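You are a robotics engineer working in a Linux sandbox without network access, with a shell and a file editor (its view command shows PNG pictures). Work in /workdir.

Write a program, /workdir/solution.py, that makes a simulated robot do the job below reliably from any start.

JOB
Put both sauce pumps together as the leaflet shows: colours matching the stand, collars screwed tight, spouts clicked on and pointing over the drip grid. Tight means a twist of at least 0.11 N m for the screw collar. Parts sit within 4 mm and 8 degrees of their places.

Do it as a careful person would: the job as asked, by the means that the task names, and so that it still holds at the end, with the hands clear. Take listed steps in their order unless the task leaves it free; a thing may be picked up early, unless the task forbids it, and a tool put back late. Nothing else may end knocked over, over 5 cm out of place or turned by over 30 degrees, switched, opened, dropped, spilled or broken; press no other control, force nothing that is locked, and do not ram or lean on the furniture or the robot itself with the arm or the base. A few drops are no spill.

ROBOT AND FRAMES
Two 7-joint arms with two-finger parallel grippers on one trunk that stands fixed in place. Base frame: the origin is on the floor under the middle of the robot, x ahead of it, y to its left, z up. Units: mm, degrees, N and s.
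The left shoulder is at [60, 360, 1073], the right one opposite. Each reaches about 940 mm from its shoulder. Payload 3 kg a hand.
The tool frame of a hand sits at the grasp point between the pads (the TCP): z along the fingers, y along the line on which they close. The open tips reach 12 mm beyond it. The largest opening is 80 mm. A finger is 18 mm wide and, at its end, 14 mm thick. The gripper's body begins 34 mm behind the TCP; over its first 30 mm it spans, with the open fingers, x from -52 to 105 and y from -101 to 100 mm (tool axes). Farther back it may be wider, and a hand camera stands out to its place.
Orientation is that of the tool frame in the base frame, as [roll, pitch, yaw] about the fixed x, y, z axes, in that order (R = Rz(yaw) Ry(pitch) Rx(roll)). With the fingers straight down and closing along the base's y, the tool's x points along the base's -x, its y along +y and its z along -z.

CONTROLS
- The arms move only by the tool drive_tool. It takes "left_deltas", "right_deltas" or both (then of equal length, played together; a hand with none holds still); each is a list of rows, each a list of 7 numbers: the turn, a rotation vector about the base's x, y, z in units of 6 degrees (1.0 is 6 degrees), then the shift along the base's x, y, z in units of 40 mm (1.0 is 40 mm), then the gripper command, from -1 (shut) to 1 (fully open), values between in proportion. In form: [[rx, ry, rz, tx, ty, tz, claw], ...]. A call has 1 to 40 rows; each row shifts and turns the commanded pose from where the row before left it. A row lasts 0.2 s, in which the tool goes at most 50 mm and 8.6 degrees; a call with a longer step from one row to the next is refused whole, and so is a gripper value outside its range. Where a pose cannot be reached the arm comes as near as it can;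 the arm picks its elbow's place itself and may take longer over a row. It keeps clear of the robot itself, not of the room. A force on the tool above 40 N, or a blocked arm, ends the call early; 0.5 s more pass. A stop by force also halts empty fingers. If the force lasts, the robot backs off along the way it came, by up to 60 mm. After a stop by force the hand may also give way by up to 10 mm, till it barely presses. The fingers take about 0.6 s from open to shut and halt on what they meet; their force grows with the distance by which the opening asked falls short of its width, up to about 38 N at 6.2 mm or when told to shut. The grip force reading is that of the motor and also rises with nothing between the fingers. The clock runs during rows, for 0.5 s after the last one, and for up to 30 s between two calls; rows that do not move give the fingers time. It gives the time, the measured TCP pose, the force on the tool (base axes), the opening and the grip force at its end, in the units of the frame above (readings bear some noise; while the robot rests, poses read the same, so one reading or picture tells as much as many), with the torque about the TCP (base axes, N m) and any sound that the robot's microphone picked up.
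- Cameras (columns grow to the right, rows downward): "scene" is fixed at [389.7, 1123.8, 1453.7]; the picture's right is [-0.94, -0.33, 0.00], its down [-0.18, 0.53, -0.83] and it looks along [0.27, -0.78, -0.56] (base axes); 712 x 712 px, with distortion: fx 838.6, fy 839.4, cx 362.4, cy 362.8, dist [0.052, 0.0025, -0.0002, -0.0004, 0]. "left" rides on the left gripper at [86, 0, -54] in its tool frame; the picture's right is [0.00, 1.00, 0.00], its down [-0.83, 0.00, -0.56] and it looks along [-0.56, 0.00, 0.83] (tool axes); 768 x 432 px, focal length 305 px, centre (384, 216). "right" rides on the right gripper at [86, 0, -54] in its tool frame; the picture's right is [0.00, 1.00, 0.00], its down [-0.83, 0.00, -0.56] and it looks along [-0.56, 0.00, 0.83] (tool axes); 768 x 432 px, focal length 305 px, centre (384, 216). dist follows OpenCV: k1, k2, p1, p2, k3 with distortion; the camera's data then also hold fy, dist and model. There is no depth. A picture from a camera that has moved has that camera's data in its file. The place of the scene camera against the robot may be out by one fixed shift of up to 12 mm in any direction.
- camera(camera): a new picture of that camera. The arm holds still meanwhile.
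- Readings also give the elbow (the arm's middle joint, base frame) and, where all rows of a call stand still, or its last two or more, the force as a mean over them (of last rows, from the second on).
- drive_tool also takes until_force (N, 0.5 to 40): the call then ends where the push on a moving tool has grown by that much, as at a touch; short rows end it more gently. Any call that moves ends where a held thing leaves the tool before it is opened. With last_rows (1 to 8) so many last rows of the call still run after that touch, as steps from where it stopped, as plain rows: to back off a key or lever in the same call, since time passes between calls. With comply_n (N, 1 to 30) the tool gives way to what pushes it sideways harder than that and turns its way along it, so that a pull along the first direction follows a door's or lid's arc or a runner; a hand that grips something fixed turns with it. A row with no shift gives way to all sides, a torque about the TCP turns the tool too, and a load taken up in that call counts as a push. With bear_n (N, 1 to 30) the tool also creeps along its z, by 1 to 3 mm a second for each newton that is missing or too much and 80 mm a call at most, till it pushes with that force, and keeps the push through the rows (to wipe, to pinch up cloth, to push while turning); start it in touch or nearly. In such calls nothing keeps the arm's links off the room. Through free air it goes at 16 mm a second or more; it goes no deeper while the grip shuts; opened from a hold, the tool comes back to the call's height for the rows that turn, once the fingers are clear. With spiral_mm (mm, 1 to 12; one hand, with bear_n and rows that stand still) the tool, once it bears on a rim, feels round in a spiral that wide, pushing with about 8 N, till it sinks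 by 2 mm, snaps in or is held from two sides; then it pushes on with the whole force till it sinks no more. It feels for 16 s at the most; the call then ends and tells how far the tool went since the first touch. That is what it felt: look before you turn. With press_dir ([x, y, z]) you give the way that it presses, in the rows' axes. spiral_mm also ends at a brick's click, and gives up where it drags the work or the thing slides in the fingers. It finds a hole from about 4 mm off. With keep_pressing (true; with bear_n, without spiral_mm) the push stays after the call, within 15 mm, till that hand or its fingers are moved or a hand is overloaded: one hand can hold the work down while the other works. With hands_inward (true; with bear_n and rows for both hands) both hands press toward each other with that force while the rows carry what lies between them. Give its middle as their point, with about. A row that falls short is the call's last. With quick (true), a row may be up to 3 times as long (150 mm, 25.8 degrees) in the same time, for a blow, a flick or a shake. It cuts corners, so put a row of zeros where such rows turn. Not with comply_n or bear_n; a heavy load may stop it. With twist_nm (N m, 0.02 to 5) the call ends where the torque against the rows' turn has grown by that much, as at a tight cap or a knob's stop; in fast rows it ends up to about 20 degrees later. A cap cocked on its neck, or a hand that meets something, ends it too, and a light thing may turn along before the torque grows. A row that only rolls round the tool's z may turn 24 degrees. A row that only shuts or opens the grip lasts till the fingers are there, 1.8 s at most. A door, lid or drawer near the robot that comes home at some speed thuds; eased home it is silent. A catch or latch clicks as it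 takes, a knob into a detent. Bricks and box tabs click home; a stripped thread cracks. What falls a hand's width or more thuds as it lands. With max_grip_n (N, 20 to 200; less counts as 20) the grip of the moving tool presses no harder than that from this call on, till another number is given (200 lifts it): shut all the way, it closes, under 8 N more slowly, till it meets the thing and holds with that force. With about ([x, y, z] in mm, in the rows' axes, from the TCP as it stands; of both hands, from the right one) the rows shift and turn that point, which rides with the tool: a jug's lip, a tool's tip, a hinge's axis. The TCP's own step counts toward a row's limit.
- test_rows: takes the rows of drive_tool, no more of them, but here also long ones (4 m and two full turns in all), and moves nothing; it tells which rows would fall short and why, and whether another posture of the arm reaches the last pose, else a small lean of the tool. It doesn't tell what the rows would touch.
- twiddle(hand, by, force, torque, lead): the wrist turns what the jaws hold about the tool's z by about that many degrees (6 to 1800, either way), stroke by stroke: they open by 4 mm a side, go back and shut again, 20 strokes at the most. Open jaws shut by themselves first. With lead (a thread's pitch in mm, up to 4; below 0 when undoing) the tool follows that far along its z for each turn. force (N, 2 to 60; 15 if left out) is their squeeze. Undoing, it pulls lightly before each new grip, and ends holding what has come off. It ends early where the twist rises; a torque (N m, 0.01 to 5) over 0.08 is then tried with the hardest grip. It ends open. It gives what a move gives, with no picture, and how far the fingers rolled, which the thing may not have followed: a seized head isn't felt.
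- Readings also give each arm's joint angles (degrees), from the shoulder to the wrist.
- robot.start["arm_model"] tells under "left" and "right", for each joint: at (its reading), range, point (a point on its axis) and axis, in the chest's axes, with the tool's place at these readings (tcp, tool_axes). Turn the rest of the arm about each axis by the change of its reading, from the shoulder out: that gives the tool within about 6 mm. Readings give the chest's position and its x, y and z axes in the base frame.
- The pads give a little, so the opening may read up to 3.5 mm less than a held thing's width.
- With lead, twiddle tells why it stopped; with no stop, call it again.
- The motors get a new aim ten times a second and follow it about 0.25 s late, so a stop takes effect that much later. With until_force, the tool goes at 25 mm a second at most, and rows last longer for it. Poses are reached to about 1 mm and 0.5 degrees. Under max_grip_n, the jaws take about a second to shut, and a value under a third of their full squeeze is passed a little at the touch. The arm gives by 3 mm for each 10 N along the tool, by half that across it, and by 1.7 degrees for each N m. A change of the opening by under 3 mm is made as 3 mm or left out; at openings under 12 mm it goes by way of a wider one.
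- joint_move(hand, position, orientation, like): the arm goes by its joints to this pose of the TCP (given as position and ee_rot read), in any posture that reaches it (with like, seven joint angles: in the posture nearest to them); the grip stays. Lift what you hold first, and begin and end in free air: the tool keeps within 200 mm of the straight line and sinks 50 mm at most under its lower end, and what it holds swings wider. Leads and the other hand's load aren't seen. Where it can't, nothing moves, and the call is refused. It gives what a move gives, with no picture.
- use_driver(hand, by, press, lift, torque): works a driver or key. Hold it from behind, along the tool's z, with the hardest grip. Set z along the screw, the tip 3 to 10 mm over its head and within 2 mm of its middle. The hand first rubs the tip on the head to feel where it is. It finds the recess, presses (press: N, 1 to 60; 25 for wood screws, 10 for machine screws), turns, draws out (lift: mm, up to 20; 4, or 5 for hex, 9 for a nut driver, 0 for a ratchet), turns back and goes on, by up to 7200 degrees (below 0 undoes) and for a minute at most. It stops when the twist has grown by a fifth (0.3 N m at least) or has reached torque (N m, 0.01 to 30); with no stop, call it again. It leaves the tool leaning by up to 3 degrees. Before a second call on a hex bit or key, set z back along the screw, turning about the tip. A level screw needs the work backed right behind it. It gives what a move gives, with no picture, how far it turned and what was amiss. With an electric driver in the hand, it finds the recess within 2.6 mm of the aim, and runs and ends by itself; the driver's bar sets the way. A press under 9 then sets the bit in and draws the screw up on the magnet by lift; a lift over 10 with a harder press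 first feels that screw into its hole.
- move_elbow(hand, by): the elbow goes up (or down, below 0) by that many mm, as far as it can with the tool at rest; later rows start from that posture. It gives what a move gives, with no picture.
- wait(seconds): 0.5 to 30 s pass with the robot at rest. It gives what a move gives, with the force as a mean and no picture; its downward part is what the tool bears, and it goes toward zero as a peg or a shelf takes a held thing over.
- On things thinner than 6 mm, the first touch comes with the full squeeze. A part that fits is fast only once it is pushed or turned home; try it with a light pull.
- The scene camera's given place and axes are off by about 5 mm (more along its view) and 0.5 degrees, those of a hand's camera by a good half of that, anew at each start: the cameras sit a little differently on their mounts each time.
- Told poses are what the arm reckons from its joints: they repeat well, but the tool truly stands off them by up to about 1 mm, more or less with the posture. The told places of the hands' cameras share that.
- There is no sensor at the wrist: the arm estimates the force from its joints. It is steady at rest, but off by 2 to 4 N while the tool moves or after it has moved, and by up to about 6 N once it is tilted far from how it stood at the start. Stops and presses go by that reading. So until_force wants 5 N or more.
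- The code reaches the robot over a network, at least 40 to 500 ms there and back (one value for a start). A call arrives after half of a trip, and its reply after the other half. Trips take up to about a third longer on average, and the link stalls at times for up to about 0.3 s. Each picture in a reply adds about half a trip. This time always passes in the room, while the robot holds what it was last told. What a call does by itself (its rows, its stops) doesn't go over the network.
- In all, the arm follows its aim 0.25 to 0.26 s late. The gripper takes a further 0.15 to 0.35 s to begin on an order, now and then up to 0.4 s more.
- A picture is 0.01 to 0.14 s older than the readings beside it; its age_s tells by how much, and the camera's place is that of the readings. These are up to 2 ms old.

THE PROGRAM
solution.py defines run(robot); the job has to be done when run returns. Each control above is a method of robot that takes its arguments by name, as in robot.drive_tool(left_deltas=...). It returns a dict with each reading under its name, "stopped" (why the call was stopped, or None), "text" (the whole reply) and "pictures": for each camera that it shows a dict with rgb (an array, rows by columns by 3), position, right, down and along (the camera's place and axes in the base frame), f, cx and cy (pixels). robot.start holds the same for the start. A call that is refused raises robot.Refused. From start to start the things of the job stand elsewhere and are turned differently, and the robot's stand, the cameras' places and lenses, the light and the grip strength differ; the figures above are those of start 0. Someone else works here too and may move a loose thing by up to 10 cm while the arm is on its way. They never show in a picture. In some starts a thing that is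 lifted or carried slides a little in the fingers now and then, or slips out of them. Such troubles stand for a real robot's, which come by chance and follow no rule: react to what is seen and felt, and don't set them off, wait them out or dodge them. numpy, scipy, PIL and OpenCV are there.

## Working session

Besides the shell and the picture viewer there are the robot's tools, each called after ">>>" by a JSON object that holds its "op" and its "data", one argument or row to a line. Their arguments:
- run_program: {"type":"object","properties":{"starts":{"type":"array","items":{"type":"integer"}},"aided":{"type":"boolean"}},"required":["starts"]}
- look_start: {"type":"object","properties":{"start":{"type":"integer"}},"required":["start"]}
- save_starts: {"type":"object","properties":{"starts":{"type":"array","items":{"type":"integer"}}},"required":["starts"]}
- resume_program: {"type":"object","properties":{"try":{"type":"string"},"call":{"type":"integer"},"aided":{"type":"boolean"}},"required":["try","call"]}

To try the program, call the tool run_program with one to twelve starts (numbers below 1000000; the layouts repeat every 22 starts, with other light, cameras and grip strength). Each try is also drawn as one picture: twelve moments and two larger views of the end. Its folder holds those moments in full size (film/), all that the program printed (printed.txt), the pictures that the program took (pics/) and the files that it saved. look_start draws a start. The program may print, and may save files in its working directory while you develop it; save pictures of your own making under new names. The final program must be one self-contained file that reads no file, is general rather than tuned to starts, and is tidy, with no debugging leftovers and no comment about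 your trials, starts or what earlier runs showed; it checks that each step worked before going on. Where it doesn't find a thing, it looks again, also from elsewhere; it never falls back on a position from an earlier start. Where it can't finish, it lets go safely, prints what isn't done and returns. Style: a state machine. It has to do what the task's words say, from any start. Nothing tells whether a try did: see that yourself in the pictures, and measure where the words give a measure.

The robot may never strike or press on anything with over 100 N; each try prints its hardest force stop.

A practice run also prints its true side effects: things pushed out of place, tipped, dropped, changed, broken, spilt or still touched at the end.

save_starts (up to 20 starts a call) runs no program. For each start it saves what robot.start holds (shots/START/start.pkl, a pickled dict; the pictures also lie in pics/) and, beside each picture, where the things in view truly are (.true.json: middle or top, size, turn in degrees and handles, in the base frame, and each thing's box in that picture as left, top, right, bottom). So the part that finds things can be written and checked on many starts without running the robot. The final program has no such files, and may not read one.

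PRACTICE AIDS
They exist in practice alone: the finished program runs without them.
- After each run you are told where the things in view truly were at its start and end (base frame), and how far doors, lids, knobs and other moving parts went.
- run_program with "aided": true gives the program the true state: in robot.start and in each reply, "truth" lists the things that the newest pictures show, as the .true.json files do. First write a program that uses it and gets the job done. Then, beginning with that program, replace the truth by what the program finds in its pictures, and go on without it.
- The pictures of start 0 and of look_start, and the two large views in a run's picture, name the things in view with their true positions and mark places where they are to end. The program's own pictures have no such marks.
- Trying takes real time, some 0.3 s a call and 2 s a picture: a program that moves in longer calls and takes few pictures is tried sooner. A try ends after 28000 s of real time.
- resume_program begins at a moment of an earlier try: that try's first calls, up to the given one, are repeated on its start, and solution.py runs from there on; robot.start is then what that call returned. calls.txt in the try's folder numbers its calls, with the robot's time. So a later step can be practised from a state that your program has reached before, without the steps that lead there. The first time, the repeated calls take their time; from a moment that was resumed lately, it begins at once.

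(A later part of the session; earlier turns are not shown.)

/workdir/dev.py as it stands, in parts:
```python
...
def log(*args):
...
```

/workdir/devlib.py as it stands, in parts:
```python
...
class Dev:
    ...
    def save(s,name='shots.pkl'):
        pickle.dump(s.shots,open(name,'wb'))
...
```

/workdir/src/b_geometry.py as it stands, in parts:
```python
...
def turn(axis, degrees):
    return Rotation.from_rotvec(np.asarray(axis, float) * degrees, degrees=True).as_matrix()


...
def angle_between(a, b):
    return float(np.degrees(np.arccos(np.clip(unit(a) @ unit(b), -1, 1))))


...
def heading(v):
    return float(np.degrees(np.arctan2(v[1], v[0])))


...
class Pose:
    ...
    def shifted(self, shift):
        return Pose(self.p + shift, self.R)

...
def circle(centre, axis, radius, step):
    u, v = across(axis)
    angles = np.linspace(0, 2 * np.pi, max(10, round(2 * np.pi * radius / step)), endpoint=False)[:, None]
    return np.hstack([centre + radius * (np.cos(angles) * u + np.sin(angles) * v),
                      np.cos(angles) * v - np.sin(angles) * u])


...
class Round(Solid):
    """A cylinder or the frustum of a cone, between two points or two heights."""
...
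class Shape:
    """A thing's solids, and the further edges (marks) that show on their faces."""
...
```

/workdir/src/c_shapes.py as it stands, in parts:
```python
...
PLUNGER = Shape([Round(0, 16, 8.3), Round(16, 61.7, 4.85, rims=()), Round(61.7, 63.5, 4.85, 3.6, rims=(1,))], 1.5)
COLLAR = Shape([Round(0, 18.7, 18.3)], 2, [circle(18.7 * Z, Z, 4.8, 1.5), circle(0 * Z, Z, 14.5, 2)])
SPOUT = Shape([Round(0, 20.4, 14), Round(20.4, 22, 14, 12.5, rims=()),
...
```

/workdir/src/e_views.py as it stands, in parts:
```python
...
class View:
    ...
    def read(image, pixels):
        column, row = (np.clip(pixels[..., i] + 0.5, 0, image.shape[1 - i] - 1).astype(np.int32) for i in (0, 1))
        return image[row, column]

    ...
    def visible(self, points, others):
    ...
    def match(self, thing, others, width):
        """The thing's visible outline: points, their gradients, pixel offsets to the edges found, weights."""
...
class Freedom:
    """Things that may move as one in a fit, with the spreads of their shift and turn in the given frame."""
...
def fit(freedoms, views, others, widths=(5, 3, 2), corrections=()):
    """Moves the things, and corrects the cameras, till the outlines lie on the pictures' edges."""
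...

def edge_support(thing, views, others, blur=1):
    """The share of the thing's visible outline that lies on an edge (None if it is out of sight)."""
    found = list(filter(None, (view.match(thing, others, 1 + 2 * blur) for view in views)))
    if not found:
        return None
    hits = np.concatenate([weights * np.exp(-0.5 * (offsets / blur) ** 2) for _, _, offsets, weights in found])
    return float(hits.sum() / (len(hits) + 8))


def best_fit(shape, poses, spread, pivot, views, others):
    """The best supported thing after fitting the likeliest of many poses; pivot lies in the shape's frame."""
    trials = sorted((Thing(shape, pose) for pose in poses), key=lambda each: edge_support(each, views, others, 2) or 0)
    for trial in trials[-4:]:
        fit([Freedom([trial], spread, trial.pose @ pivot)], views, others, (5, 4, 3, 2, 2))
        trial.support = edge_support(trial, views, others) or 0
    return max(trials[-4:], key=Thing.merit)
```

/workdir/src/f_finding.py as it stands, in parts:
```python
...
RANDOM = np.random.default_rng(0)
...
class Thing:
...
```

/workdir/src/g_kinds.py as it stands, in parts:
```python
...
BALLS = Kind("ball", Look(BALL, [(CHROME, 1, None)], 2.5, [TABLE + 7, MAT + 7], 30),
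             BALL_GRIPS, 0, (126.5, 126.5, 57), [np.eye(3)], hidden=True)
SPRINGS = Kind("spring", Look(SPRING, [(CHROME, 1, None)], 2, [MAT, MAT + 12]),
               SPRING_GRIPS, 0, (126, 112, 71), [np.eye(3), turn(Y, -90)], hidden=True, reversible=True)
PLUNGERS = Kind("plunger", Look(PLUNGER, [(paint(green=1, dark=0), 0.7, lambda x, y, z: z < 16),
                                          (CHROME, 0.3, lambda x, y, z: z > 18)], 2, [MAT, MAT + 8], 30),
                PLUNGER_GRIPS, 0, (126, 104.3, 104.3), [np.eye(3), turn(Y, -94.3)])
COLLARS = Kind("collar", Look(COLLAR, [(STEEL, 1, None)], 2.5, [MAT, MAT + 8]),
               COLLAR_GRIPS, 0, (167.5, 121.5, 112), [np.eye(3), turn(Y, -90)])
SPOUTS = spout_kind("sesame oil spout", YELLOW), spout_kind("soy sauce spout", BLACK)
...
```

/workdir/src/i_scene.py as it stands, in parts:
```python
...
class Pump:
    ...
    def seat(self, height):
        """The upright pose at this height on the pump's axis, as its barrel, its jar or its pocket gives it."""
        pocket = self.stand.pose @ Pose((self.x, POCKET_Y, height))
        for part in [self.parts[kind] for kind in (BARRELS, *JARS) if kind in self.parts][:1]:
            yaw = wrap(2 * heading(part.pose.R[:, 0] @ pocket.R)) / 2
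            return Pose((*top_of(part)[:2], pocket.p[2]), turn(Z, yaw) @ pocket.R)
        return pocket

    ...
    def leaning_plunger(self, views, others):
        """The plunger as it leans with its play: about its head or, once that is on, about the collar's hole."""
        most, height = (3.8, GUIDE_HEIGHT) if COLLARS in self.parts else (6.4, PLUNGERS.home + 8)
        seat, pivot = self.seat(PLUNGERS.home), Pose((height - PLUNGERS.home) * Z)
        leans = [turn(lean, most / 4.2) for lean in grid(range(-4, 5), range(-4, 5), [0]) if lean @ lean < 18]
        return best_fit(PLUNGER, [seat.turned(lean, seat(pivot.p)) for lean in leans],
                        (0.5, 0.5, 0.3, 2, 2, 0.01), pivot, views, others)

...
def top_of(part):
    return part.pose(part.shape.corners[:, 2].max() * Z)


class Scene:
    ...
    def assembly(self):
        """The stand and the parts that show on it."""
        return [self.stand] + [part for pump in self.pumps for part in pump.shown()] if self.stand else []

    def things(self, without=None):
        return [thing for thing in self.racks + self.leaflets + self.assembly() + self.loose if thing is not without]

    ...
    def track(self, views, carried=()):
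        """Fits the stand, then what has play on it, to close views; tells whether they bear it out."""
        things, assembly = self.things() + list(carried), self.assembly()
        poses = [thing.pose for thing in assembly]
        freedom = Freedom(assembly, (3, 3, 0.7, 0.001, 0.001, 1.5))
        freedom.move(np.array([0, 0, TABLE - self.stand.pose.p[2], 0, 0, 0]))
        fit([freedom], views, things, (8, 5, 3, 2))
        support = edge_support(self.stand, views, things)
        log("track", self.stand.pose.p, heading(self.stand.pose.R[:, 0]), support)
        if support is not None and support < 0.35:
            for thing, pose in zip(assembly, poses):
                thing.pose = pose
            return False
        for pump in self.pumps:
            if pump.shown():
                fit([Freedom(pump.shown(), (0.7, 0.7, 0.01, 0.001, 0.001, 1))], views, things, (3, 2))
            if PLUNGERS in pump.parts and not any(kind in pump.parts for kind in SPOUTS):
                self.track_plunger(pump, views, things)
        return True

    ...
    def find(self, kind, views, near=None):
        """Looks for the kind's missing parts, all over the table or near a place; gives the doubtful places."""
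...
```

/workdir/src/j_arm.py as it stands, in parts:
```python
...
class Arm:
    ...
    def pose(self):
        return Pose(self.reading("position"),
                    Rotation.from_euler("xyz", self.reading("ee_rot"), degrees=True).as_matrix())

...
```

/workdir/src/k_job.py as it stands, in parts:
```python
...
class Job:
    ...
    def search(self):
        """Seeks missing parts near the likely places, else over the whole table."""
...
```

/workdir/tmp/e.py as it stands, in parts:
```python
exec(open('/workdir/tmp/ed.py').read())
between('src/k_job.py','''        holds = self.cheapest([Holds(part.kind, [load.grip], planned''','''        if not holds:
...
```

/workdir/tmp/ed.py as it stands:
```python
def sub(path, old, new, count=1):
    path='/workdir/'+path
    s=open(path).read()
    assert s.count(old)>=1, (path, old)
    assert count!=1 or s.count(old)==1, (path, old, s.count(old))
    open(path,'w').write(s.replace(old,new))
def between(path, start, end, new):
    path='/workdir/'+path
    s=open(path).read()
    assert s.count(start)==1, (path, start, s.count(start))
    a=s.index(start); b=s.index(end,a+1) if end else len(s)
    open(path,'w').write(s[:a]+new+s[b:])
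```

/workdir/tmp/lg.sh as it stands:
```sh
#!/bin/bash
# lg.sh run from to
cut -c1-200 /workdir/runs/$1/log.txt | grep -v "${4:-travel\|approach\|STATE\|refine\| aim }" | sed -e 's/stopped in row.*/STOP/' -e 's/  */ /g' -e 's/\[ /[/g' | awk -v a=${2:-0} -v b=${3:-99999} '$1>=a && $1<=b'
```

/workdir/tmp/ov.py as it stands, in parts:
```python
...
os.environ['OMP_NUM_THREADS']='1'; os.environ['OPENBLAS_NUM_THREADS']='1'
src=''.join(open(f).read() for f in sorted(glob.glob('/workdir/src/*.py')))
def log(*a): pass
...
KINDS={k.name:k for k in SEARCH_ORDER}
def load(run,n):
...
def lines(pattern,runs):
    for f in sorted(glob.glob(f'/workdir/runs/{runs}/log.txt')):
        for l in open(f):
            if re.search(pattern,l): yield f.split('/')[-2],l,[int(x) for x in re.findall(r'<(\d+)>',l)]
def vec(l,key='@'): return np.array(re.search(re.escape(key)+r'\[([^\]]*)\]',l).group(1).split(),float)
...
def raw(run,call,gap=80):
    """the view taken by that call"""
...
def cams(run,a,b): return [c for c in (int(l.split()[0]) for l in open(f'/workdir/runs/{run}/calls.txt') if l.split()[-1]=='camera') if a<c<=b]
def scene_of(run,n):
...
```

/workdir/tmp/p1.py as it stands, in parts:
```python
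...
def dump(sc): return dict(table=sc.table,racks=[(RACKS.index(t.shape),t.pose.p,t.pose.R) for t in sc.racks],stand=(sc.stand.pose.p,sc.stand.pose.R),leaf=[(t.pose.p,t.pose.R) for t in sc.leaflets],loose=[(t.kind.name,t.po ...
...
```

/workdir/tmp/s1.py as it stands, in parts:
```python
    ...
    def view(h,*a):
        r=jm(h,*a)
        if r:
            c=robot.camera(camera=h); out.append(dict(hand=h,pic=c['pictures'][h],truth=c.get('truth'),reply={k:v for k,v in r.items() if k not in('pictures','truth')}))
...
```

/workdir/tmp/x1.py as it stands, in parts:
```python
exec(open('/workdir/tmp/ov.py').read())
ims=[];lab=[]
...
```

View /workdir/tmp/m.png

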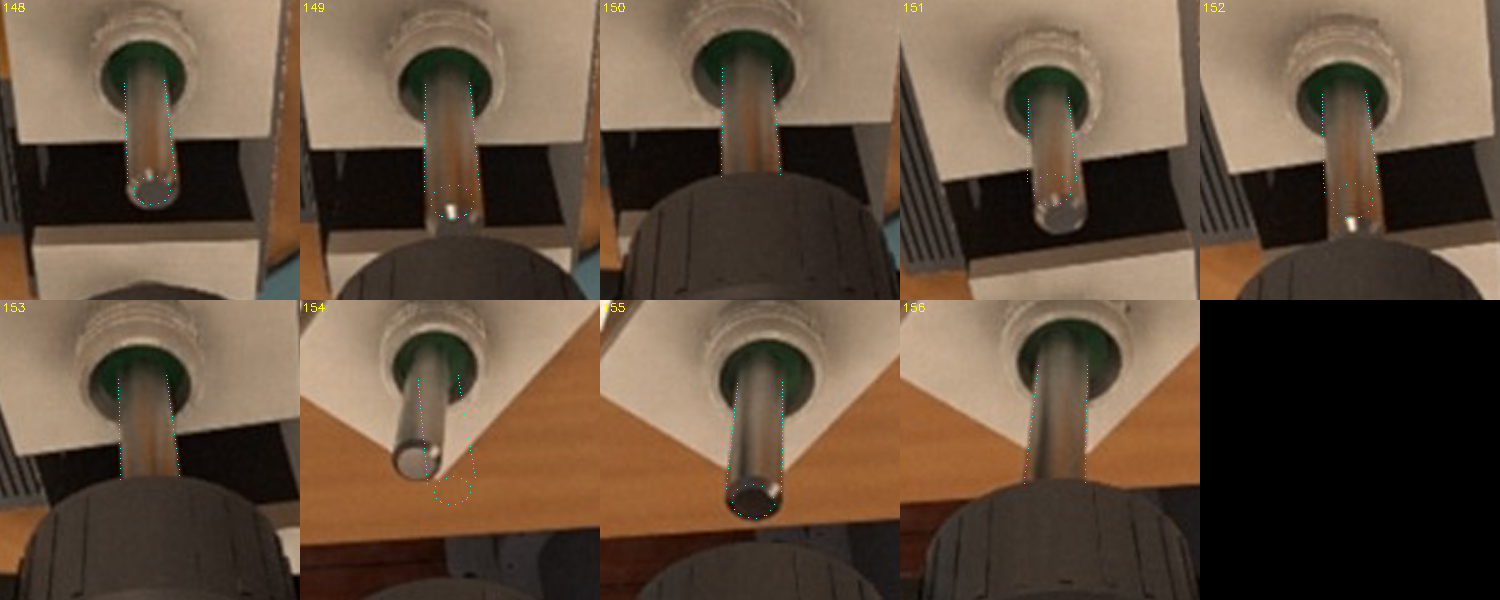

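```bash
cd /workdir && cat > tmp/x2.py <<'E'
exec(open('/workdir/tmp/ov.py').read())
import pickle
data=[]
for run,l,ns in lines(r'load (collar|.*spout)',"02[23]_*"):
    if vec(l)[2]<915 or not ns: continue
    v,th=load(run,ns[0]); sc=scene_of(run,ns[0]); held=th[-1]
    for pump in sc.pumps:
        if PLUNGERS in pump.parts and not any(k in pump.parts for k in SPOUTS) and np.linalg.norm((pump.seat(0).p-held.middle)[:2])<25:
            pl=pump.parts[PLUNGERS]; others=[t for t in sc.things()+[held] if t is not pl]
            tip=top_of(pl)+circle(0*Z,Z,5,3)[:,:3]
            tr=[t for t in v.truth if 'plunger' in t['name'] and np.linalg.norm(t['centre']-pl.middle)<10]
            if v.visible(tip,others).all() and tr: data.append((run,ns[0],np.array(tr[0]['centre']),tr[0]['tilt']))
print(len(data)); pickle.dump(data,open('/workdir/tmp/leans.pkl','wb'))
E
time python tmp/x2.py
cat > tmp/x3.py <<'E'
exec(open('/workdir/tmp/ov.py').read())
import pickle
data=pickle.load(open('/workdir/tmp/leans.pkl','rb'))
base=[Round(0, 16, 8.3), Round(16, 61.7, 4.85, rims=())]
variants={'now':PLUNGER,
 'dense':Shape(base+[Round(61.7, 63.5, 4.85, 3.6, rims=())],1.5,[circle(63.5*Z,Z,3.6,0.5)]),
 'both':Shape(base+[Round(61.7, 63.5, 4.85, 3.6, rims=())],1.5,[circle(63.5*Z,Z,3.6,0.7),circle(61.7*Z,Z,4.85,0.7)]),
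}
res={k:[] for k in variants}; prior=[]
for run,n,c,tilt in data[::2]:
    v,th=load(run,n); sc=scene_of(run,n); held=th[-1]
    pump=min(sc.pumps,key=lambda p:np.linalg.norm((p.seat(0).p-held.middle)[:2])); pl=pump.parts[PLUNGERS]
    sc.track([v],[held]) if 0 else None
    others=[t for t in sc.things()+[held] if t is not pl]
    prior.append(np.linalg.norm((pl.middle-c)[:2]))
    for k,sh in variants.items():
        PLUNGER=sh
        b=pump.leaning_plunger([v],others)
        res[k].append((np.linalg.norm((b.middle-c)[:2]),np.linalg.norm((top_of(b)-top_of(pl))[:2]),b.support,edge_support(Thing(sh,pl.pose),[v],others) or 0,COLLARS in pump.parts))
print('prior',np.percentile(prior,[50,90,97,100]))
for k,r in res.items():
    r=np.array(r,float); print(k,len(r),np.percentile(r[:,0],[50,90,97,100]),(r[:,0]>2.2).sum(),'tip shift',np.percentile(r[:,1],[50,90,97,100]), (r[:,1]>3).sum())
pickle.dump((res,prior),open('/workdir/tmp/leanres.pkl','wb'))
E
time python tmp/x3.py
```

```text
87
prior [0.9 2.2 2.9 4.3]
now 44 [1.  2.  3.  3.4] 4 tip shift [1.2 2.4 4.  9.8] 3
dense 44 [0.8 1.8 2.6 3.6] 2 tip shift [1.1 2.5 6.8 9.8] 3
both 44 [0.8 1.8 1.9 2.9] 1 tip shift [1.2 2.3 6.  9.7] 2
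real	0m15.354s
user	0m11.490s
sys	0m3.630s

real	0m31.152s
user	0m30.403s
sys	0m0.529s
```

```bash
cd /workdir && cat > tmp/e1.py <<'E'
exec(open('/workdir/tmp/ed.py').read())
between('src/e_views.py','def edge_support(','def best_fit(','''def edge_support(thing, views, others, blur=1):
    """The share of the thing's visible outline that lies on an edge."""
    hits = edge_hits([thing], views, others, blur)
    return float(hits.sum() / (len(hits) + 8))


def edge_hits(things, views, others, blur=1):
    """For each visible sample of the things' outlines, how well it lies on an edge."""
    found = filter(None, (view.match(thing, others, 1 + 2 * blur) for view in views for thing in things))
    return np.concatenate([[]] + [weights * np.exp(-0.5 * (offsets / blur) ** 2) for _, _, offsets, weights in found])


''')
import re,glob
for f in glob.glob('/workdir/src/*.py'):
    s=open(f).read()
    s2=re.sub(r'(edge_support\((?:[^()]|\((?:[^()]|\([^()]*\))*\))*\)) or 0',r'\1',s)
    if s2!=s: open(f,'w').write(s2)
E
python tmp/e1.py; grep -n "edge_support" src/*.py | cut -c1-170
cat > tmp/x4.py <<'E'
exec(open('/workdir/tmp/ov.py').read())
rng=np.random.default_rng(1)
L=[(r,l,ns) for r,l,ns in lines(r'load |bore ',"02[23]_*") if ns and ('bore' in l or vec(l)[2]>850)]
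out=[]
for i in rng.permutation(len(L))[:420]:
    run,l,ns=L[i]; v,th=load(run,ns[0]); sc=scene_of(run,ns[0]); held=[th[-1]] if v.held else []
    if held and min(np.linalg.norm((p.seat(0).p-held[0].middle)[:2]) for p in sc.pumps)>25: continue
    things=sc.things()+held; a=sc.assembly(); row=[]
    poses=[t.pose for t in a]
    for d in (0,rng.uniform(12,30),rng.uniform(30,100)):
        sh=turn(Z,rng.uniform(0,360))@X*d
        for t,p in zip(a,poses): t.pose=p.shifted(sh)
        fit([Freedom(a,(3,3,.7,.001,.001,1.5))],[v],things,(8,5,3,2))
        h=edge_hits(a,[v],things); row+=[len(h),h.mean() if len(h) else 0,edge_support(sc.stand,[v],things),np.linalg.norm(a[0].pose.p-poses[0].p)]
    out.append(row+[len(a)])
out=np.array(out); np.save('/workdir/tmp/pool.npy',out); np.set_printoptions(precision=2)
print(len(out))
for k in range(3):
    o=out[:,4*k:4*k+4]; o=o[o[:,3]>4] if k else o
    q=[0,1,5,25,50,75,95,99,100]
    print(k,len(o),'n',np.percentile(o[:,0],q),'\n pooled',np.percentile(o[:,1],q),'\n stand',np.percentile(o[:,2],q))
E
time python tmp/x4.py
```

```text
src/e_views.py:207:def edge_support(thing, views, others, blur=1):
src/e_views.py:221:    trials = sorted((Thing(shape, pose) for pose in poses), key=lambda each: edge_support(each, views, others, 2))
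src/e_views.py:224:        trial.support = edge_support(trial, views, others)
src/f_finding.py:249:        thing.support = edge_support(thing, views, known)
src/f_finding.py:272:        balls[-1].support = edge_support(balls[-1], [view for view, _ in pictures], known)
src/f_finding.py:314:        rack.support = edge_support(rack, views, [])
src/i_scene.py:56:        now = edge_support(Thing(shape, pose), [view], others)
src/i_scene.py:68:            earlier = edge_support(Thing(shape, self.reference.tool @ moved), [self.reference], [])
src/i_scene.py:185:            log("furniture", [round(edge_support(thing, views, found), 2) for thing in found], [c.pose.p for c in corrections[:2]])
src/i_scene.py:186:            if len(found) == 3 and min(edge_support(thing, views, found) for thing in found) > 0.55:
src/i_scene.py:211:        support = edge_support(part, views[-1:], others)
src/i_scene.py:222:        support = edge_support(self.stand, views, things)
src/i_scene.py:242:            log("lean", top_of(leaning) - top_of(plunger), leaning.support, edge_support(plunger, views, others))
src/i_scene.py:243:            if leaning.support > max(edge_support(plunger, views, others), 0.45) + 0.05:
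330
0 330 n [  28.     38.29  128.8   375.    606.    853.   1031.5  1133.97 1212.  ] 
 pooled [0.14 0.61 0.66 0.72 0.75 0.79 0.86 0.92 0.95] 
 stand [0.   0.03 0.42 0.67 0.73 0.77 0.82 0.86 0.88]
1 330 n [  34.     70.06  119.2   379.25  612.    840.75 1024.1  1110.97 1147.  ] 
 pooled [0.12 0.13 0.16 0.21 0.28 0.35 0.45 0.58 0.72] 
 stand [0.   0.   0.06 0.21 0.31 0.4  0.53 0.57 0.66]
2 330 n [   0.      2.03   81.25  375.25  629.    801.75  976.75 1082.56 1147.  ] 
 pooled [0.   0.01 0.1  0.15 0.19 0.25 0.35 0.47 0.66] 
 stand [0.   0.   0.05 0.12 0.18 0.26 0.37 0.48 0.57]
real	1m31.035s
user	1m25.718s
sys	0m4.820s
```

```bash
cd /workdir && cat > tmp/e2.py <<'E'
exec(open('/workdir/tmp/ed.py').read())
between('src/i_scene.py','''        support = edge_support(self.stand, views, things)
        log("track"''','''            for thing, pose in zip(assembly, poses):''','''        hits = edge_hits(assembly, views, things)
        log("track", self.stand.pose.p, heading(self.stand.pose.R[:, 0]), len(hits), hits.sum() / max(len(hits), 1))
        if len(hits) > 60 and max(hits.mean(), edge_support(self.stand, views, things)) < 0.48:
''')
sub('src/c_shapes.py','''COLLAR = Shape(''','''PLUNGER_BY_TIP = Shape(PLUNGER.solids, 1.5, [circle(61.7 * Z, Z, 4.85, 0.7), circle(63.5 * Z, Z, 3.6, 1.3)])
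COLLAR = Shape(''')
sub('src/i_scene.py','return best_fit(PLUNGER, [seat','return best_fit(PLUNGER_BY_TIP, [seat')
sub('src/i_scene.py','''            log("lean", top_of(leaning) - top_of(plunger), leaning.support, edge_support(plunger, views, others))
            if leaning.support > max(edge_support(plunger, views, others), 0.45) + 0.05:
''','''            support = edge_support(Thing(leaning.shape, plunger.pose), views, others)
            log("lean", top_of(leaning) - top_of(plunger), leaning.support, support)
            if leaning.support > max(support, 0.42) + 0.08:
''')
E
python tmp/e2.py; cat tmp/f1.py; bash tmp/lg.sh 023_start33 1000 1500 "travel\|STATE\|track\|approach\|lean\|touch" | cut -c1-170 | head -70
```

```text
exec(open('/workdir/tmp/ov.py').read())
run='023_start33'
import subprocess
n=int(re.search(r'<(\d+)>',[l for _,l,i in lines(r'^138\d .*-> soy',run)][0]).group(1))
sc=scene_of(run,n); part=[p for p in sc.loose if p.kind is SPOUTS[1]][0]; sc.loose.remove(part)
vs=[raw(run,c) for c in cams(run,708,718)]; print(len(vs))
pics=open_colours(vs,sc.leaflets+sc.assembly()+sc.loose,sc.table)
for k in range(3):
    t=recognise(part.kind.look,part.middle[:2],pics,sc.things(),sc.ground())
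    f=Thing(SPOUT,t.pose@Pose().turned(turn(Y,180),SPOUT.middle))
    fit([Freedom([f],[5,5,3,8,8,8])],vs,sc.things(),(5,3,2,2))
    print(angle_between(t.pose.axis,Z),t.support,t.likeness,'flip',angle_between(f.pose.axis,Z),edge_support(f,vs,sc.things()),likeness_of(part.kind.look,f.pose,pics))
sheet([crop(v,t.middle,55,300,[x]) for x in (t,f) for v in vs[:4]],4)
1007 #557 twiddle [0.2 -0.7 -1.7] 0.10 [-5.9 55.6 29.3 67.3 -26.7 63.5 -168. ] 55.10 ['fingers rolled: 360.0', 'strokes: 3']
1029 #559 twiddle [-0.2 0.1 -0.7] 0.14 [-7.4 56.3 31.6 67.4 -28.9 63.8 -183.4] 54.00 ['fingers rolled: 2.0', 'strokes: 2', 'stopped: the twist at the wrist rose to the to
1040 #568 inspect collar@[802.6 192.8 860.1] T1.5 err[-0.4 -1.2 -0.9] T0 0.75 [-0.3 0.2 111. ] 2.05 <154> <155>
1040 #568 plan collar@[718.7 563.4 757.3] T0.0 err[-0.3 0.4 0.3] T0 left 0.36 [0. 0. 17.4] 0.00 0.00 False 51.60 None
1044 #570 -> collar@[719.1 562.5 757.3] T0.0 err[0.1 -0.5 0.3] T0 0.77 1.00 <156>
1046 #572 -> collar@[719. 562.6 757.3] T0.0 err[-0. -0.4 0.3] T0 0.69 1.00 <157>
1052 #576 closed 35.90 36.60
1052 #577 load collar@[719.1 562.7 757.6] T0.3 err[0.1 -0.3 -0.4] T0 35.90 <158>
1058 #581 load collar@[714.6 165.9 967. ] T0.3 err[0.6 -0.1 -0. ] T1 35.50 <159>
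1062 #583 load collar@[720.2 164.5 945. ] T0.2 err[0.2 0.5 0. ] T0 35.50 <160>
1064 #585 load collar@[720.2 166.7 927.2] T0.2 err[0.2 -0.3 0.2] T0 35.50 <161>
1073 #590 inserted -0.68 [2. 0.5 -3.1] STOP
1083 #599 inspect collar@[716. 164.9 869.5] T1.7 err[0. -1.1 -0.5] T0 0.74 [-0.8 0.1 120.4] -46.40 <162> <163>
1111 #603 twiddle [-0.2 0.8 -1.9] 0.32 [-12.4 42.1 34.5 94.5 -28.5 52.2 -163.4] 56.20 ['fingers rolled: 360.0', 'strokes: 3']
1141 #605 twiddle [0.1 1.9 -2.3] 0.14 [-12.9 42.4 34.9 94.2 -28.9 52.6 -163.4] 55.10 ['fingers rolled: 360.0', 'strokes: 3']
1172 #607 twiddle [0.1 -0.1 -1.6] 0.22 [-12.8 42.6 35.2 93.8 -28.9 53.1 -163.1] 55.10 ['fingers rolled: 360.0', 'strokes: 3']
1194 #609 twiddle [-0. 0. -0.8] 0.41 [-6.9 40.2 27.6 94.3 -22. 51.2 -122.4] 54.80 ['fingers rolled: 3.0', 'strokes: 2', 'stopped: the twist at the wrist rose to the torqu
1205 #618 inspect collar@[715.4 164.9 861. ] T1.2 err[0.4 -1.1 -0. ] T0 0.77 [-0. -0.5 111.6] 0.49 <165> <166>
1205 #618 plan sesame oil spout@[548. 624.9 750.5] T3.3 err[-51. 14.9 -2.5] T3 left 0.49 [0. 0. 14.4] 0.00 3.29 False 43.00 None
1209 #620 -> sesame oil spout@[548.6 625.9 750.3] T4.0 err[-50.4 15.9 -2.7] T3 0.66 1.00 <167>
1212 #622 -> sesame oil spout@[548.8 626.8 749.7] T3.8 err[-50.2 16.8 -3.3] T3 0.60 1.00 <168>
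1218 #626 closed 27.00 28
1218 #627 load sesame oil spout@[548.8 626.7 750.1] T3.8 err[-50.2 15.7 -2.9] T3 27.00 <169>
1224 #631 follow 0.45 0.31 0.43 [0.34, 0.37, 0.39] [0.3 -0. -0. ] [-0.1 -0.1 -0.3]
1224 #631 load sesame oil spout@[795.9 218. 968.9] T0.3 err[-12.1 51. -0.1] T1 27.00 <170>
1227 #633 follow 0.45 0.31 0.40 [0.34, 0.34, 0.35] [0. -0.3 -0.2] [-0.1 -0.1 0.6]
1227 #633 load sesame oil spout@[795.2 220.9 946.9] T0.3 err[-11.8 50.9 -0.1] T0 27.00 <171>
1230 #635 follow 0.45 0.32 0.40 [0.34, 0.37, 0.38] [-0.3 -0.3 -0.2] [-0.1 -0.1 1.2]
1230 #635 load sesame oil spout@[793.2 220. 928.9] T0.3 err[-11.8 51. 0.9] T1 27.00 <172>
1236 #640 inserted -1.32 [-1.8 0. 2.5] None
1237 #641 pressed 3 [802.6 193.2 916.4] [-1.2 -0.3 4.7] 0 None
1238 #642 pressed 6 [803.3 193.5 915.7] [-1. -0.4 8.8] 0 None
1240 #643 pressed 9 [804.3 193.3 915.2] [0.4 0.4 12.2] 0 None
1241 #644 >> heard: snap
1241 #644 pressed 12 [804.4 192.5 913.5] [-0.9 -1.2 14.6] 1 None
1253 #653 inspect sesame oil spout@[806.2 164.8 905.9] T2.3 err[0.2 -1.2 -2.1] T2 0.81 [-0.4 1.3 156.3] -169.85 <173> <174>
1279 #667 inspect sesame oil spout@[773.3 192.9 905.9] T3.1 err[-0.7 -1.1 -2.1] T3 0.85 [0.9 -1.4 156. ] -74.00 <176> <177>
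1305 #681 inspect sesame oil spout@[794.6 221. 906.4] T3.7 err[-0.4 -1. -0.6] T4 0.83 [-1.6 -2.6 157.6] -0.73 <179> <180>
1305 #681 plan soy sauce spout@[685.7 -219. 759. ] T0.0 err[-1.3 -2. -0. ] T0 left 0.29 [0. 0. 16.7] 20.00 20.00 False 43.00 None
1310 #683 -> soy sauce spout@[686.1 -218.1 759. ] T0.0 err[-0.9 -1.1 -0. ] T0 0.88 1.00 <181>
1312 #685 -> soy sauce spout@[686.1 -218.1 759. ] T0.0 err[-4.9 -65.1 -0. ] T0 0.06 1.00 <182>
1312 #685 SETBACK the soy sauce spout is no longer where it was
1333 #695 found soy sauce spout@[692. -115.1 759. ] T0.0 err[0. 0.9 -0. ] T0 0.82 0.52
1333 #695 plan soy sauce spout@[692. -115.1 759. ] T0.0 err[0. 0.9 -0. ] T0 left 0.07 [0. 0. 15.8] 10.00 10.00 False 43.00 None
1344 #699 -> soy sauce spout@[691.4 -117.2 759. ] T0.0 err[-0.6 -1.2 -0. ] T0 0.88 1.00 <187>
1346 #701 -> soy sauce spout@[691.6 -117. 759. ] T0.0 err[-0.4 -1. -0. ] T0 0.84 1.00 <188>
1352 #705 closed 27.40 28
1352 #706 load soy sauce spout@[691.5 -116.9 759.2] T0.2 err[-0.5 -0.9 0.2] T0 27.40 <189>
1356 #709 SETBACK the soy sauce spout slipped out of the fingers
1378 #718 found soy sauce spout@[612.1 -128.6 759. ] T0.0 err[-0.9 0.4 -0. ] T180 0.68 0.24
1378 #718 plan soy sauce spout@[612.1 -128.6 759. ] T0.0 err[-0.9 0.4 -0. ] T180 left 0.00 [0. 0. 14.4] 0.00 0.00 False 43.00 None
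1388 #722 -> soy sauce spout@[612. -129.5 759. ] T0.0 err[-1. -0.5 -0. ] T180 0.74 1.00 <194>
1390 #724 -> soy sauce spout@[612.6 -129.1 759. ] T0.0 err[-0.4 -0.1 -0. ] T180 0.62 1.00 <195>
1397 #728 closed 26.60 28
1397 #729 load soy sauce spout@[612.8 -129.2 759.4] T0.1 err[-0.2 -0.2 0.4] T180 26.60 <196>
1403 #733 load soy sauce spout@[706.8 190.3 967.9] T0.3 err[0.8 -1.7 -0.1] T180 26.60 <197>
1406 #735 load soy sauce spout@[708.8 190.2 945.7] T0.4 err[0.8 -0.8 0.7] T180 26.60 <198>
1408 #737 load soy sauce spout@[709.3 191. 929.3] T0.4 err[1.3 -1. 0.3] T180 26.60 <199>
1412 #740 inserted 9.22 [0. -0.4 -1.5] STOP
1414 #741 SETBACK the soy sauce spout did not go in
1415 #743 load soy sauce spout@[706.9 191.2 968.8] T0.2 err[0.9 -1.8 0.8] T180 26.60 <200>
1417 #745 load soy sauce spout@[709.9 190.8 946.2] T0.3 err[0.9 -1.2 0.2] T180 26.60 <201>
1420 #747 load soy sauce spout@[709.4 191. 928.4] T0.5 err[1.4 -1. 0.4] T180 26.60 <202>
1425 #751 inserted 9.04 [-0.9 -0.5 2.1] STOP
1426 #752 SETBACK the soy sauce spout did not go in
1428 #754 load soy sauce spout@[707.2 191.1 968.1] T0.0 err[1.2 -0.9 0.1] T180 26.60 <203>
1430 #756 load soy sauce spout@[709.9 189.4 946.8] T0.0 err[0.9 -0.6 0.8] T180 26.60 <204>
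1432 #758 load soy sauce spout@[709.5 189.8 928.9] T0.3 err[0.5 -1.2 0.9] T180 26.60 <205>
1438 #763 inserted 8.83 [-0.4 -0.2 -1.1] STOP
1440 #764 SETBACK the soy sauce spout did not go in
```

```bash
cd /workdir && cat > tmp/x5.py <<'E'
exec(open('/workdir/tmp/ov.py').read())
n=0
for run,l,ns in lines(r' plan ',"02[023]_*"):
    m=re.search(r'plan (.*?)@.*? T([\d.]+) err\[([^\]]*)\] T(\d+)',l)
    if not m: continue
    n+=1
    e=np.array(m.group(3).split(),float); t,tt=float(m.group(2)),float(m.group(4))
    name=m.group(1)
    bad=np.linalg.norm(e)>6 or (name!='ball' and abs(t-tt)>12 and not (name=='spring' and abs(180-t-tt)<12))
    if bad: print(run,l[:105].strip())
print(n)
E
python tmp/x5.py; cat tmp/p1.py; cat tmp/sv.py
```

```text
020_start1 510 #348 plan collar@[610.2 -32.2 757.3] T0.0 err[ -42.8 -578.2    0.3] T0 left 0.38 [ 0.   0.  17.4] 0.0
020_start10 292 #160 plan sesame oil jar@[696.5 -57.7 797.8] T0.2 err[  0.5   1.3 -15.2] T1 left 0.00 [ 0.  0. 74.] 0
020_start10 430 #241 plan sesame oil jar@[696.3 -57.9 793. ] T0.0 err[  1.3   2.1 -24. ] T1 left 0.00 [ 0.  0. 74.] 0
020_start10 513 #292 plan soy sauce jar@[713.7 -15.3 793. ] T0.0 err[ -0.3   0.7 -25. ] T0 left 0.00 [ 0.  0. 74.] 0.
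020_start10 657 #375 plan barrel@[ 701.8 -100.3  771.9] T68.6 err[ -0.2   0.7 -24.1] T69 left 0.65 [  0.    0.  104.7
020_start18 321 #158 plan barrel@[643.7  42.2 760.9] T73.3 err[ -1.3   0.2 -23.1] T73 left 1.16 [  0.    0.  103.8] 1
020_start18 681 #369 plan plunger@[ 644.6 -144.3  757.1] T94.2 err[  0.6  -0.3 -20.9] T94 right 2.53 [-9.9  0.  48. ]
020_start2 360 #173 plan barrel@[657.8 -96.  769.4] T73.4 err[ -0.2  -0.  -21.6] T73 left 0.97 [  0.    0.  103.8] 1
020_start3 172 #93 plan soy sauce jar@[ 632.4 -104.4  795.8] T0.3 err[  0.4   0.6 -19.2] T3 left 0.01 [ 0.  0. 74.]
020_start3 261 #144 plan barrel@[ 631.6 -104.7  768.4] T73.5 err[ -2.4  -0.7 -23.6] T73 left 0.87 [  0.    0.  103.8
020_start5 238 #126 plan barrel@[ 660.9 -248.2  769. ] T73.2 err[  0.9  -0.2 -21. ] T75 left 1.08 [  0.    0.  103.8
020_start5 330 #182 plan barrel@[653.9 -86.3 768. ] T73.1 err[ -1.1   0.7 -24. ] T74 left 1.35 [  0.    0.  104.7] 3
020_start6 165 #93 plan soy sauce jar@[644.7 -59.4 793. ] T0.0 err[ -0.3   1.6 -25. ] T0 left 0.00 [ 0.  0. 74.] 0.0
020_start6 245 #144 plan barrel@[644. 222. 760.] T72.9 err[  0.   1. -24.] T73 left 0.97 [  0.    0.  103.8] 15.00 5
020_start6 326 #201 plan barrel@[ 650.2 -113.8  768.3] T73.2 err[ -1.8   0.2 -23.7] T74 left 3.65 [  0.    0.  101.4
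020_start7 231 #135 plan barrel@[ 654.3 -321.2  760.9] T72.9 err[  1.3   0.8 -22.1] T74 left 1.27 [  0.    0.  104.7
020_start7 317 #188 plan barrel@[678.5 295.7 759.7] T73.3 err[ -0.5  -1.3 -24.3] T73 left 1.20 [  0.    0.  104.7] 3
020_start8 309 #183 plan barrel@[ 661.8 -170.4  770.1] T72.9 err[ -5.2   1.6 -19.9] T71 left 1.32 [  0.    0.  104.7
020_start8 431 #260 plan barrel@[ 650.  -373.9  761.2] T73.2 err[ -2.   -0.9 -22.8] T73 right 0.73 [  0.    0.  103.
020_start8 925 #580 plan collar@[637.3 -44.3 757.3] T0.0 err[ -0.7  -0.3 -25.7] T0 left 0.34 [ 0.   0.  17.4] 0.00 0
020_start9 349 #179 plan barrel@[ 702.6 -324.   759.9] T73.2 err[  0.6  -1.  -23.1] T74 right 1.27 [  0.    0.  104.
020_start9 782 #444 plan collar@[ 665.4 -108.1  757.3] T0.0 err[ -1.6   1.9 -26.7] T5 left 0.34 [ 0.   0.  17.4] 0.0
022_start11 548 #343 plan plunger@[691.6 -55.7 756.9] T94.5 err[ -0.4   0.3 -27.1] T93 right 2.60 [-9.9  0.  48. ] 45
022_start13 401 #234 plan barrel@[683.4 -92.6 769.1] T72.9 err[ -2.6  -0.6 -25.9] T74 right 1.31 [  0.    0.  104.6]
022_start15 168 #94 plan soy sauce jar@[686.3 -26.1 793. ] T0.0 err[  0.3  -0.1 -29. ] T1 left 0.00 [ 0.  0. 74.] 0.0
022_start15 286 #174 plan barrel@[685.8 -74.1 768.7] T73.4 err[  0.8   0.9 -27.3] T73 left 0.97 [  0.    0.  103.8] 1
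022_start16 241 #150 plan soy sauce jar@[638.7 110.2 785. ] T0.0 err[  1.7   1.2 -30. ] T0 left 0.00 [ 0.  0. 74.] 0.
022_start16 359 #231 plan barrel@[655.7 -10.4 768.3] T73.3 err[ -2.3  -0.4 -28.7] T73 left 1.38 [  0.    0.  104.7] 3
022_start20 187 #100 plan soy sauce jar@[632.1  94.3 785. ] T0.0 err[  0.1   1.3 -30. ] T0 left 0.00 [ 0.  0. 74.] 0.
022_start21 175 #94 plan soy sauce jar@[698.3 100.4 785. ] T0.0 err[ -0.7   0.4 -29. ] T2 left 0.00 [ 0.  0. 74.] 0.0
022_start21 323 #179 plan barrel@[ 668.2 -319.6  762.2] T73.2 err[  0.2   1.4 -25.8] T73 left 1.37 [  0.    0.  104.7
022_start21 413 #236 plan ball@[702.  36. 755.] T0.0 err[ -94. -121.  -49.] T1 left 0.00 [ 0.  0. 13.] 0.00 0.00 Fals
022_start22 418 #242 plan barrel@[784.9 -15.  785.4] T106.9 err[-49.1 -31.   18.4] T73 right 6.54 [ 3.  0. 46.] 120.0
022_start34 187 #109 plan sesame oil jar@[674.7 -80.9 793. ] T0.0 err[ -5.3   4.1 -31. ] T9 left 0.00 [ 0.  0. 74.] 0
023_start27 272 #127 plan barrel@[668.3 -83.7 768.1] T73.1 err[  0.3   0.3 -28.9] T74 left 1.29 [  0.    0.  104.6] 4
023_start27 725 #361 plan plunger@[ 680.2 -252.7  755.8] T94.4 err[  0.2   0.3 -28.2] T91 right 2.34 [-9.9  0.  48. ]
023_start27 916 #441 plan plunger@[ 679.9 -251.6  779.8] T0.0 err[ -0.1   1.4 -30.2] T2 right 0.52 [ 0.  0. 52.] 30.0
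023_start27 1240 #584 plan plunger@[674.4 -77.6 779.8] T0.0 err[ -1.6  -0.6 -32.2] T1 left 0.00 [ 0.  0. 52.] 0.00 0.
023_start28 163 #93 plan soy sauce jar@[644.6 -59.  793. ] T0.0 err[  2.6   2.  -31. ] T1 left 0.00 [ 0.  0. 74.] 0.0
023_start28 284 #167 plan barrel@[ 668.1 -132.1  768.7] T73.0 err[  2.1  -0.1 -28.3] T73 left 1.16 [  0.    0.  104.6
023_start28 365 #222 plan barrel@[ 667.6 -132.1  768. ] T73.0 err[ -1.4  -1.1 -28. ] T75 left 4.69 [ 0.   0.  98.5] 9
023_start31 514 #263 plan barrel@[ 662.7 -326.1  761.1] T72.9 err[  0.7  -0.1 -25.9] T74 right 1.28 [  0.    0.  104.
023_start32 218 #115 plan soy sauce jar@[687.1  98.7 785. ] T0.0 err[  1.1   0.7 -31. ] T0 left 0.00 [ 0.  0. 74.] 0.
023_start32 435 #235 plan barrel@[ 698.1 -172.4  767.9] T73.2 err[  1.1  -1.4 -27.1] T72 left 1.54 [  0.    0.  104.7
023_start32 678 #389 plan spring@[680.4 -58.2 765. ] T0.0 err[  0.4  -1.2 -31. ] T0 left 0.00 [ 0.   0.  29.4] 0.00 0
023_start33 271 #147 plan barrel@[ 666.1 -121.5  772.1] T68.8 err[  0.1  -0.5 -29.9] T69 left 0.74 [  0.    0.  101.9
023_start33 394 #225 plan barrel@[683.9 -80.7 766.8] T73.4 err[ -0.1  -1.7 -31.2] T73 left 0.96 [  0.    0.  103.8] 1
023_start33 1205 #618 plan sesame oil spout@[548.  624.9 750.5] T3.3 err[-51.   14.9  -2.5] T3 left 0.49 [ 0.   0.  1
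023_start33 1378 #718 plan soy sauce spout@[ 612.1 -128.6  759. ] T0.0 err[-0.9  0.4 -0. ] T180 left 0.00 [ 0.   0.
023_start33 1469 #784 plan soy sauce spout@[683.8 -13.3 759. ] T0.0 err[ -1.2  -1.3 -31. ] T180 left 0.00 [ 0.   0.
023_start33 1556 #852 plan soy sauce spout@[683.7 -13.2 759. ] T0.0 err[ -1.3  -1.2 -31. ] T180 left 0.00 [ 0.   0.
023_start37 181 #106 plan soy sauce jar@[671.9   1.6 793. ] T0.0 err[ -1.1  -0.4 -31. ] T1 left 0.00 [ 0.  0. 74.] 0.
023_start37 385 #232 plan barrel@[690.  -81.5 768.2] T73.5 err[ -0.    0.5 -29.8] T73 left 0.98 [  0.    0.  103.8] 1
023_start37 1088 #607 plan sesame oil spout@[675.7  -7.9 754.9] T30.3 err[-1.3  0.1 -3.1] T90 left 3.35 [ 0.   0.  16
023_start38 240 #133 plan soy sauce jar@[638.5 112.9 785. ] T0.0 err[  1.5   1.9 -28. ] T0 left 0.00 [ 0.  0. 74.] 0.
023_start38 370 #214 plan barrel@[656.1  -8.2 769. ] T73.5 err[ -0.9  -0.2 -28. ] T72 left 1.40 [  0.    0.  104.7] 3
023_start38 626 #401 plan spring@[650.1 -38.  765. ] T0.0 err[ -0.9  -2.  -31. ] T167 left 0.00 [ 0.   0.  29.4] 0.00
023_start39 281 #152 plan barrel@[731.5  62.2 789.6] T93.3 err[14.5 -5.8 22.6] T74 left 2.36 [  0.    0.  104.6] 45.0
023_start39 396 #217 plan barrel@[659.9  55.8 760.3] T73.2 err[ -1.1  -0.2 -28.7] T73 left 1.67 [  0.    0.  103.8] 1
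023_start43 211 #114 plan soy sauce jar@[697.7 102.9 785. ] T0.0 err[ -1.3   0.9 -30. ] T0 left 0.00 [ 0.  0. 74.] 0.
023_start43 349 #198 plan barrel@[ 673.8 -318.7  762.2] T73.0 err[ -0.2  -0.7 -25.8] T74 left 1.58 [  0.    0.  103.8
023_start43 606 #373 plan spring@[692.5 -47.2 765. ] T0.0 err[  0.5   0.8 -30. ] T178 left 0.00 [ 0.   0.  29.4] 0.00
023_start56 1071 #624 plan soy sauce spout@[ 609.5 -125.9  754.2] T11.9 err[-0.5  3.1 -3.8] T90 left 0.05 [ 0.   0.
023_start58 314 #174 plan barrel@[ 676.1 -138.   769.7] T73.5 err[  0.1  -1.  -26.3] T73 left 1.32 [  0.    0.  104.6
023_start58 874 #485 plan collar@[639.7 -29.4 766.2] T90.0 err[ -0.3   0.6 -31.8] T90 right 2.74 [ 0.   0.  16.6] 45.
023_start58 1014 #573 plan collar@[801.9   0.  764. ] T90.1 err[ -1.1  -1.  -35. ] T92 right 2.61 [ 0.   0.  16.6] 45
594
# cache scenes from the surveys
import os; os.environ['OMP_NUM_THREADS']='1'; os.environ['OPENBLAS_NUM_THREADS']='1'
import sys,time,pickle; sys.path.insert(0,'/workdir/tmp')
from sv import *
def log(*a): pass
for f in ('a_head','b_geometry','c_shapes','d_kinematics','e_views','f_finding','g_kinds','h_planning','i_scene'): exec(open(f'/workdir/src/{f}.py').read())
cv2.setNumThreads(1); np.set_printoptions(precision=1,suppress=True,linewidth=170)
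def toolpose(r,h): return Pose(r[h+'_position'],Rotation.from_euler('xyz',r[h+'_ee_rot'],degrees=True).as_matrix())
def mkviews(S):
    mounts={h:Correction([3,3,5,.3,.3,.3]) for h in HANDS}; cit={}
    for v in S: cit.setdefault(v['hand'],toolpose(v['reply'],v['hand']).inverse()@camera_pose(v['pic']))
    return [View(v['pic'],mounts[v['hand']],cit[v['hand']],v['reply'][v['hand']+'_finger_gap']) for v in S]
def dump(sc): return dict(table=sc.table,racks=[(RACKS.index(t.shape),t.pose.p,t.pose.R) for t in sc.racks],stand=(sc.stand.pose.p,sc.stand.pose.R),leaf=[(t.pose.p,t.pose.R) for t in sc.leaflets],loose=[(t.kind.name,t.pose.p,t.pose.R) for t in sc.loose])
KN={k.name:k for k in SEARCH_ORDER}
def undump(d):
    sc=Scene(); sc.table=d['table']; sc.racks=[Thing(RACKS[i],Pose(p,R)) for i,p,R in d['racks']]; sc.stand=Thing(STAND,Pose(*d['stand']))
    sc.leaflets=[Thing(LEAFLET,Pose(*x)) for x in d['leaf']]; sc.loose=[Part(KN[n],Pose(p,R)) for n,p,R in d['loose']]
    sc.pumps=[Pump(sc.stand,x) for x in span(POCKET_X)]; return sc
if __name__=='__main__':
  for s in map(int,sys.argv[1:]):
    t0=time.time(); S=load(s); T=truths(S); V=mkviews(S); sc=Scene(); sc.furnish(V)
    for k in SEARCH_ORDER: sc.find(k,V)
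    bad=[]
    for p in sc.loose:
        tr=min((x for x in T if p.kind.name in x['name']),key=lambda x:np.linalg.norm(x['centre']-p.middle)); d=p.middle-tr['centre']
        tl=angle_between(p.pose.axis,Z); dt=min(abs(tl-tr['tilt']),abs(180-tl-tr['tilt']) if p.kind is SPRINGS else 999)*(p.kind is not BALLS)
        if np.linalg.norm(d)>2 or dt>3: bad.append((p.kind.name,d,round(tl),tr['tilt']))
    print(s,len(sc.loose),[k.name for k in SEARCH_ORDER if sc.missing(k)],bad,round(time.time()-t0),flush=True)
    pickle.dump(dump(sc),open(f'/workdir/tmp/scene{s%22}.pkl','wb'))
import pickle,glob,numpy as np
def load(s): return pickle.load(open(glob.glob(f'/workdir/runs/01[678]_start{s}/survey.pkl')[0],'rb'))
def truths(S):
    out=[]
    for v in S:
        for t in v['truth'] or []:
            if not any(o['name']==t['name'] and np.abs(np.subtract(o['centre'],t['centre'])).max()<5 for o in out): out.append(t)
    return out
```

```bash
cd /workdir && cat > tmp/x6.py <<'E'
exec(open('/workdir/tmp/ov.py').read())
import pickle
out=[]
for f in sorted(glob.glob('/workdir/runs/02[23]_*/log.txt')):
    run=f.split('/')[-2]; L=open(f).read().split('\n'); state=None
    for i,l in enumerate(L):
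        if ' STATE ' in l: state=l.split()[3]; c0=int(l.split()[1][1:])
        if ' found ' in l and state=='search':
            name=re.search(r'found (.*?)@',l).group(1); c1=int(l.split()[1][1:]); p=vec(l)
            nxt=next((re.search(r'<(\d+)>',x).group(1) for x in L[i:] if re.search(r'<(\d+)>',x)),None)
            m=re.search(r'err\[([^\]]*)\] T(\d+)',l)
            if nxt is None or not m: continue
            truth=p-np.array(m.group(1).split(),float)
            cs=cams(run,c0,c1)[-4:]
            if len(cams(run,c0,c1))>12: continue
            out.append((run,name,cs,int(nxt),p,truth,int(m.group(2))))
pickle.dump(out,open('/workdir/tmp/searches.pkl','wb'))
import collections; print(collections.Counter(o[1] for o in out))
E
python tmp/x6.py
cat > tmp/x7.py <<'E'
exec(open('/workdir/tmp/ov.py').read())
import pickle,time
cv2.setNumThreads(1)
pat=sys.argv[1]; reps=int(sys.argv[2]); bad=n=0; t0=time.time()
for run,name,cs,nxt,p,truth,tilt in pickle.load(open('/workdir/tmp/searches.pkl','rb')):
    if not re.search(pat,name): continue
    kind=KINDS[name]; sc=scene_of(run,nxt)
    sc.loose=[q for q in sc.loose if not (q.kind is kind and np.linalg.norm(q.middle-p)<25)]
    vs=[raw(run,c) for c in cs]; row=[]
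    for k in range(reps):
        keep=list(sc.loose); sc.missing=lambda kind: len(keep)+1-len(sc.loose)
        sc.find(kind,vs,truth+RANDOM.uniform(-20,20,3)); n+=1
        if len(sc.loose)==len(keep): row.append('none'); bad+=1; continue
        q=sc.loose.pop(); t=angle_between(q.pose.axis,Z); e=np.linalg.norm(q.middle-truth)
        wrong=e>5 or (kind is not BALLS and min(abs(t-tilt),abs(180-t-tilt) if kind is SPRINGS else 999)>10); bad+=wrong
        row.append(f"{'BAD ' if wrong else ''}{e:.0f}/T{t:.0f}/{edge_support(q,vs,sc.things()):.2f}")
    if any('BAD' in r or 'none' in r for r in row): print(run,name,tilt,row,flush=True)
print(bad,n,time.time()-t0)
E
(python tmp/x7.py spout 4 > tmp/o1.txt &  python tmp/x7.py 'barrel|collar|plunger|spring|jar' 1 > tmp/o2.txt; wait); cat tmp/o1.txt tmp/o2.txt
```

```text
Counter({'ball': 19, 'barrel': 13, 'soy sauce spout': 12, 'plunger': 11, 'collar': 9, 'sesame oil spout': 7, 'sesame oil jar': 6, 'spring': 6, 'soy sauce jar': 5})
023_start31 soy sauce spout 90 ['1/T91/0.71', '1/T90/0.71', '1/T91/0.71', 'BAD 5/T9/0.61']
023_start31 soy sauce spout 90 ['BAD 5/T10/0.61', 'BAD 5/T11/0.61', 'BAD 4/T21/0.58', '1/T91/0.71']
023_start33 soy sauce spout 180 ['3/T174/0.64', 'BAD 3/T2/0.73', 'BAD 0/T0/0.57', '0/T180/0.76']
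023_start37 sesame oil spout 90 ['1/T91/0.76', '1/T90/0.76', '1/T90/0.76', 'BAD 4/T21/0.59']
023_start37 sesame oil spout 90 ['BAD 3/T31/0.58', 'BAD 4/T21/0.60', '1/T90/0.78', 'BAD 4/T22/0.60']
023_start39 soy sauce spout 20 ['0/T20/0.90', 'BAD 52/T21/0.59', '0/T20/0.90', '0/T20/0.90']
023_start56 soy sauce spout 90 ['BAD 6/T9/0.62', 'BAD 4/T14/0.61', '1/T90/0.81', '1/T90/0.82']
023_start56 soy sauce spout 117 ['BAD 5/T8/0.64', '1/T119/0.83', '1/T118/0.83', '1/T118/0.82']
14 76 56.25271677970886
022_start22 sesame oil jar 89 ['none']
1 50 50.32489538192749
```

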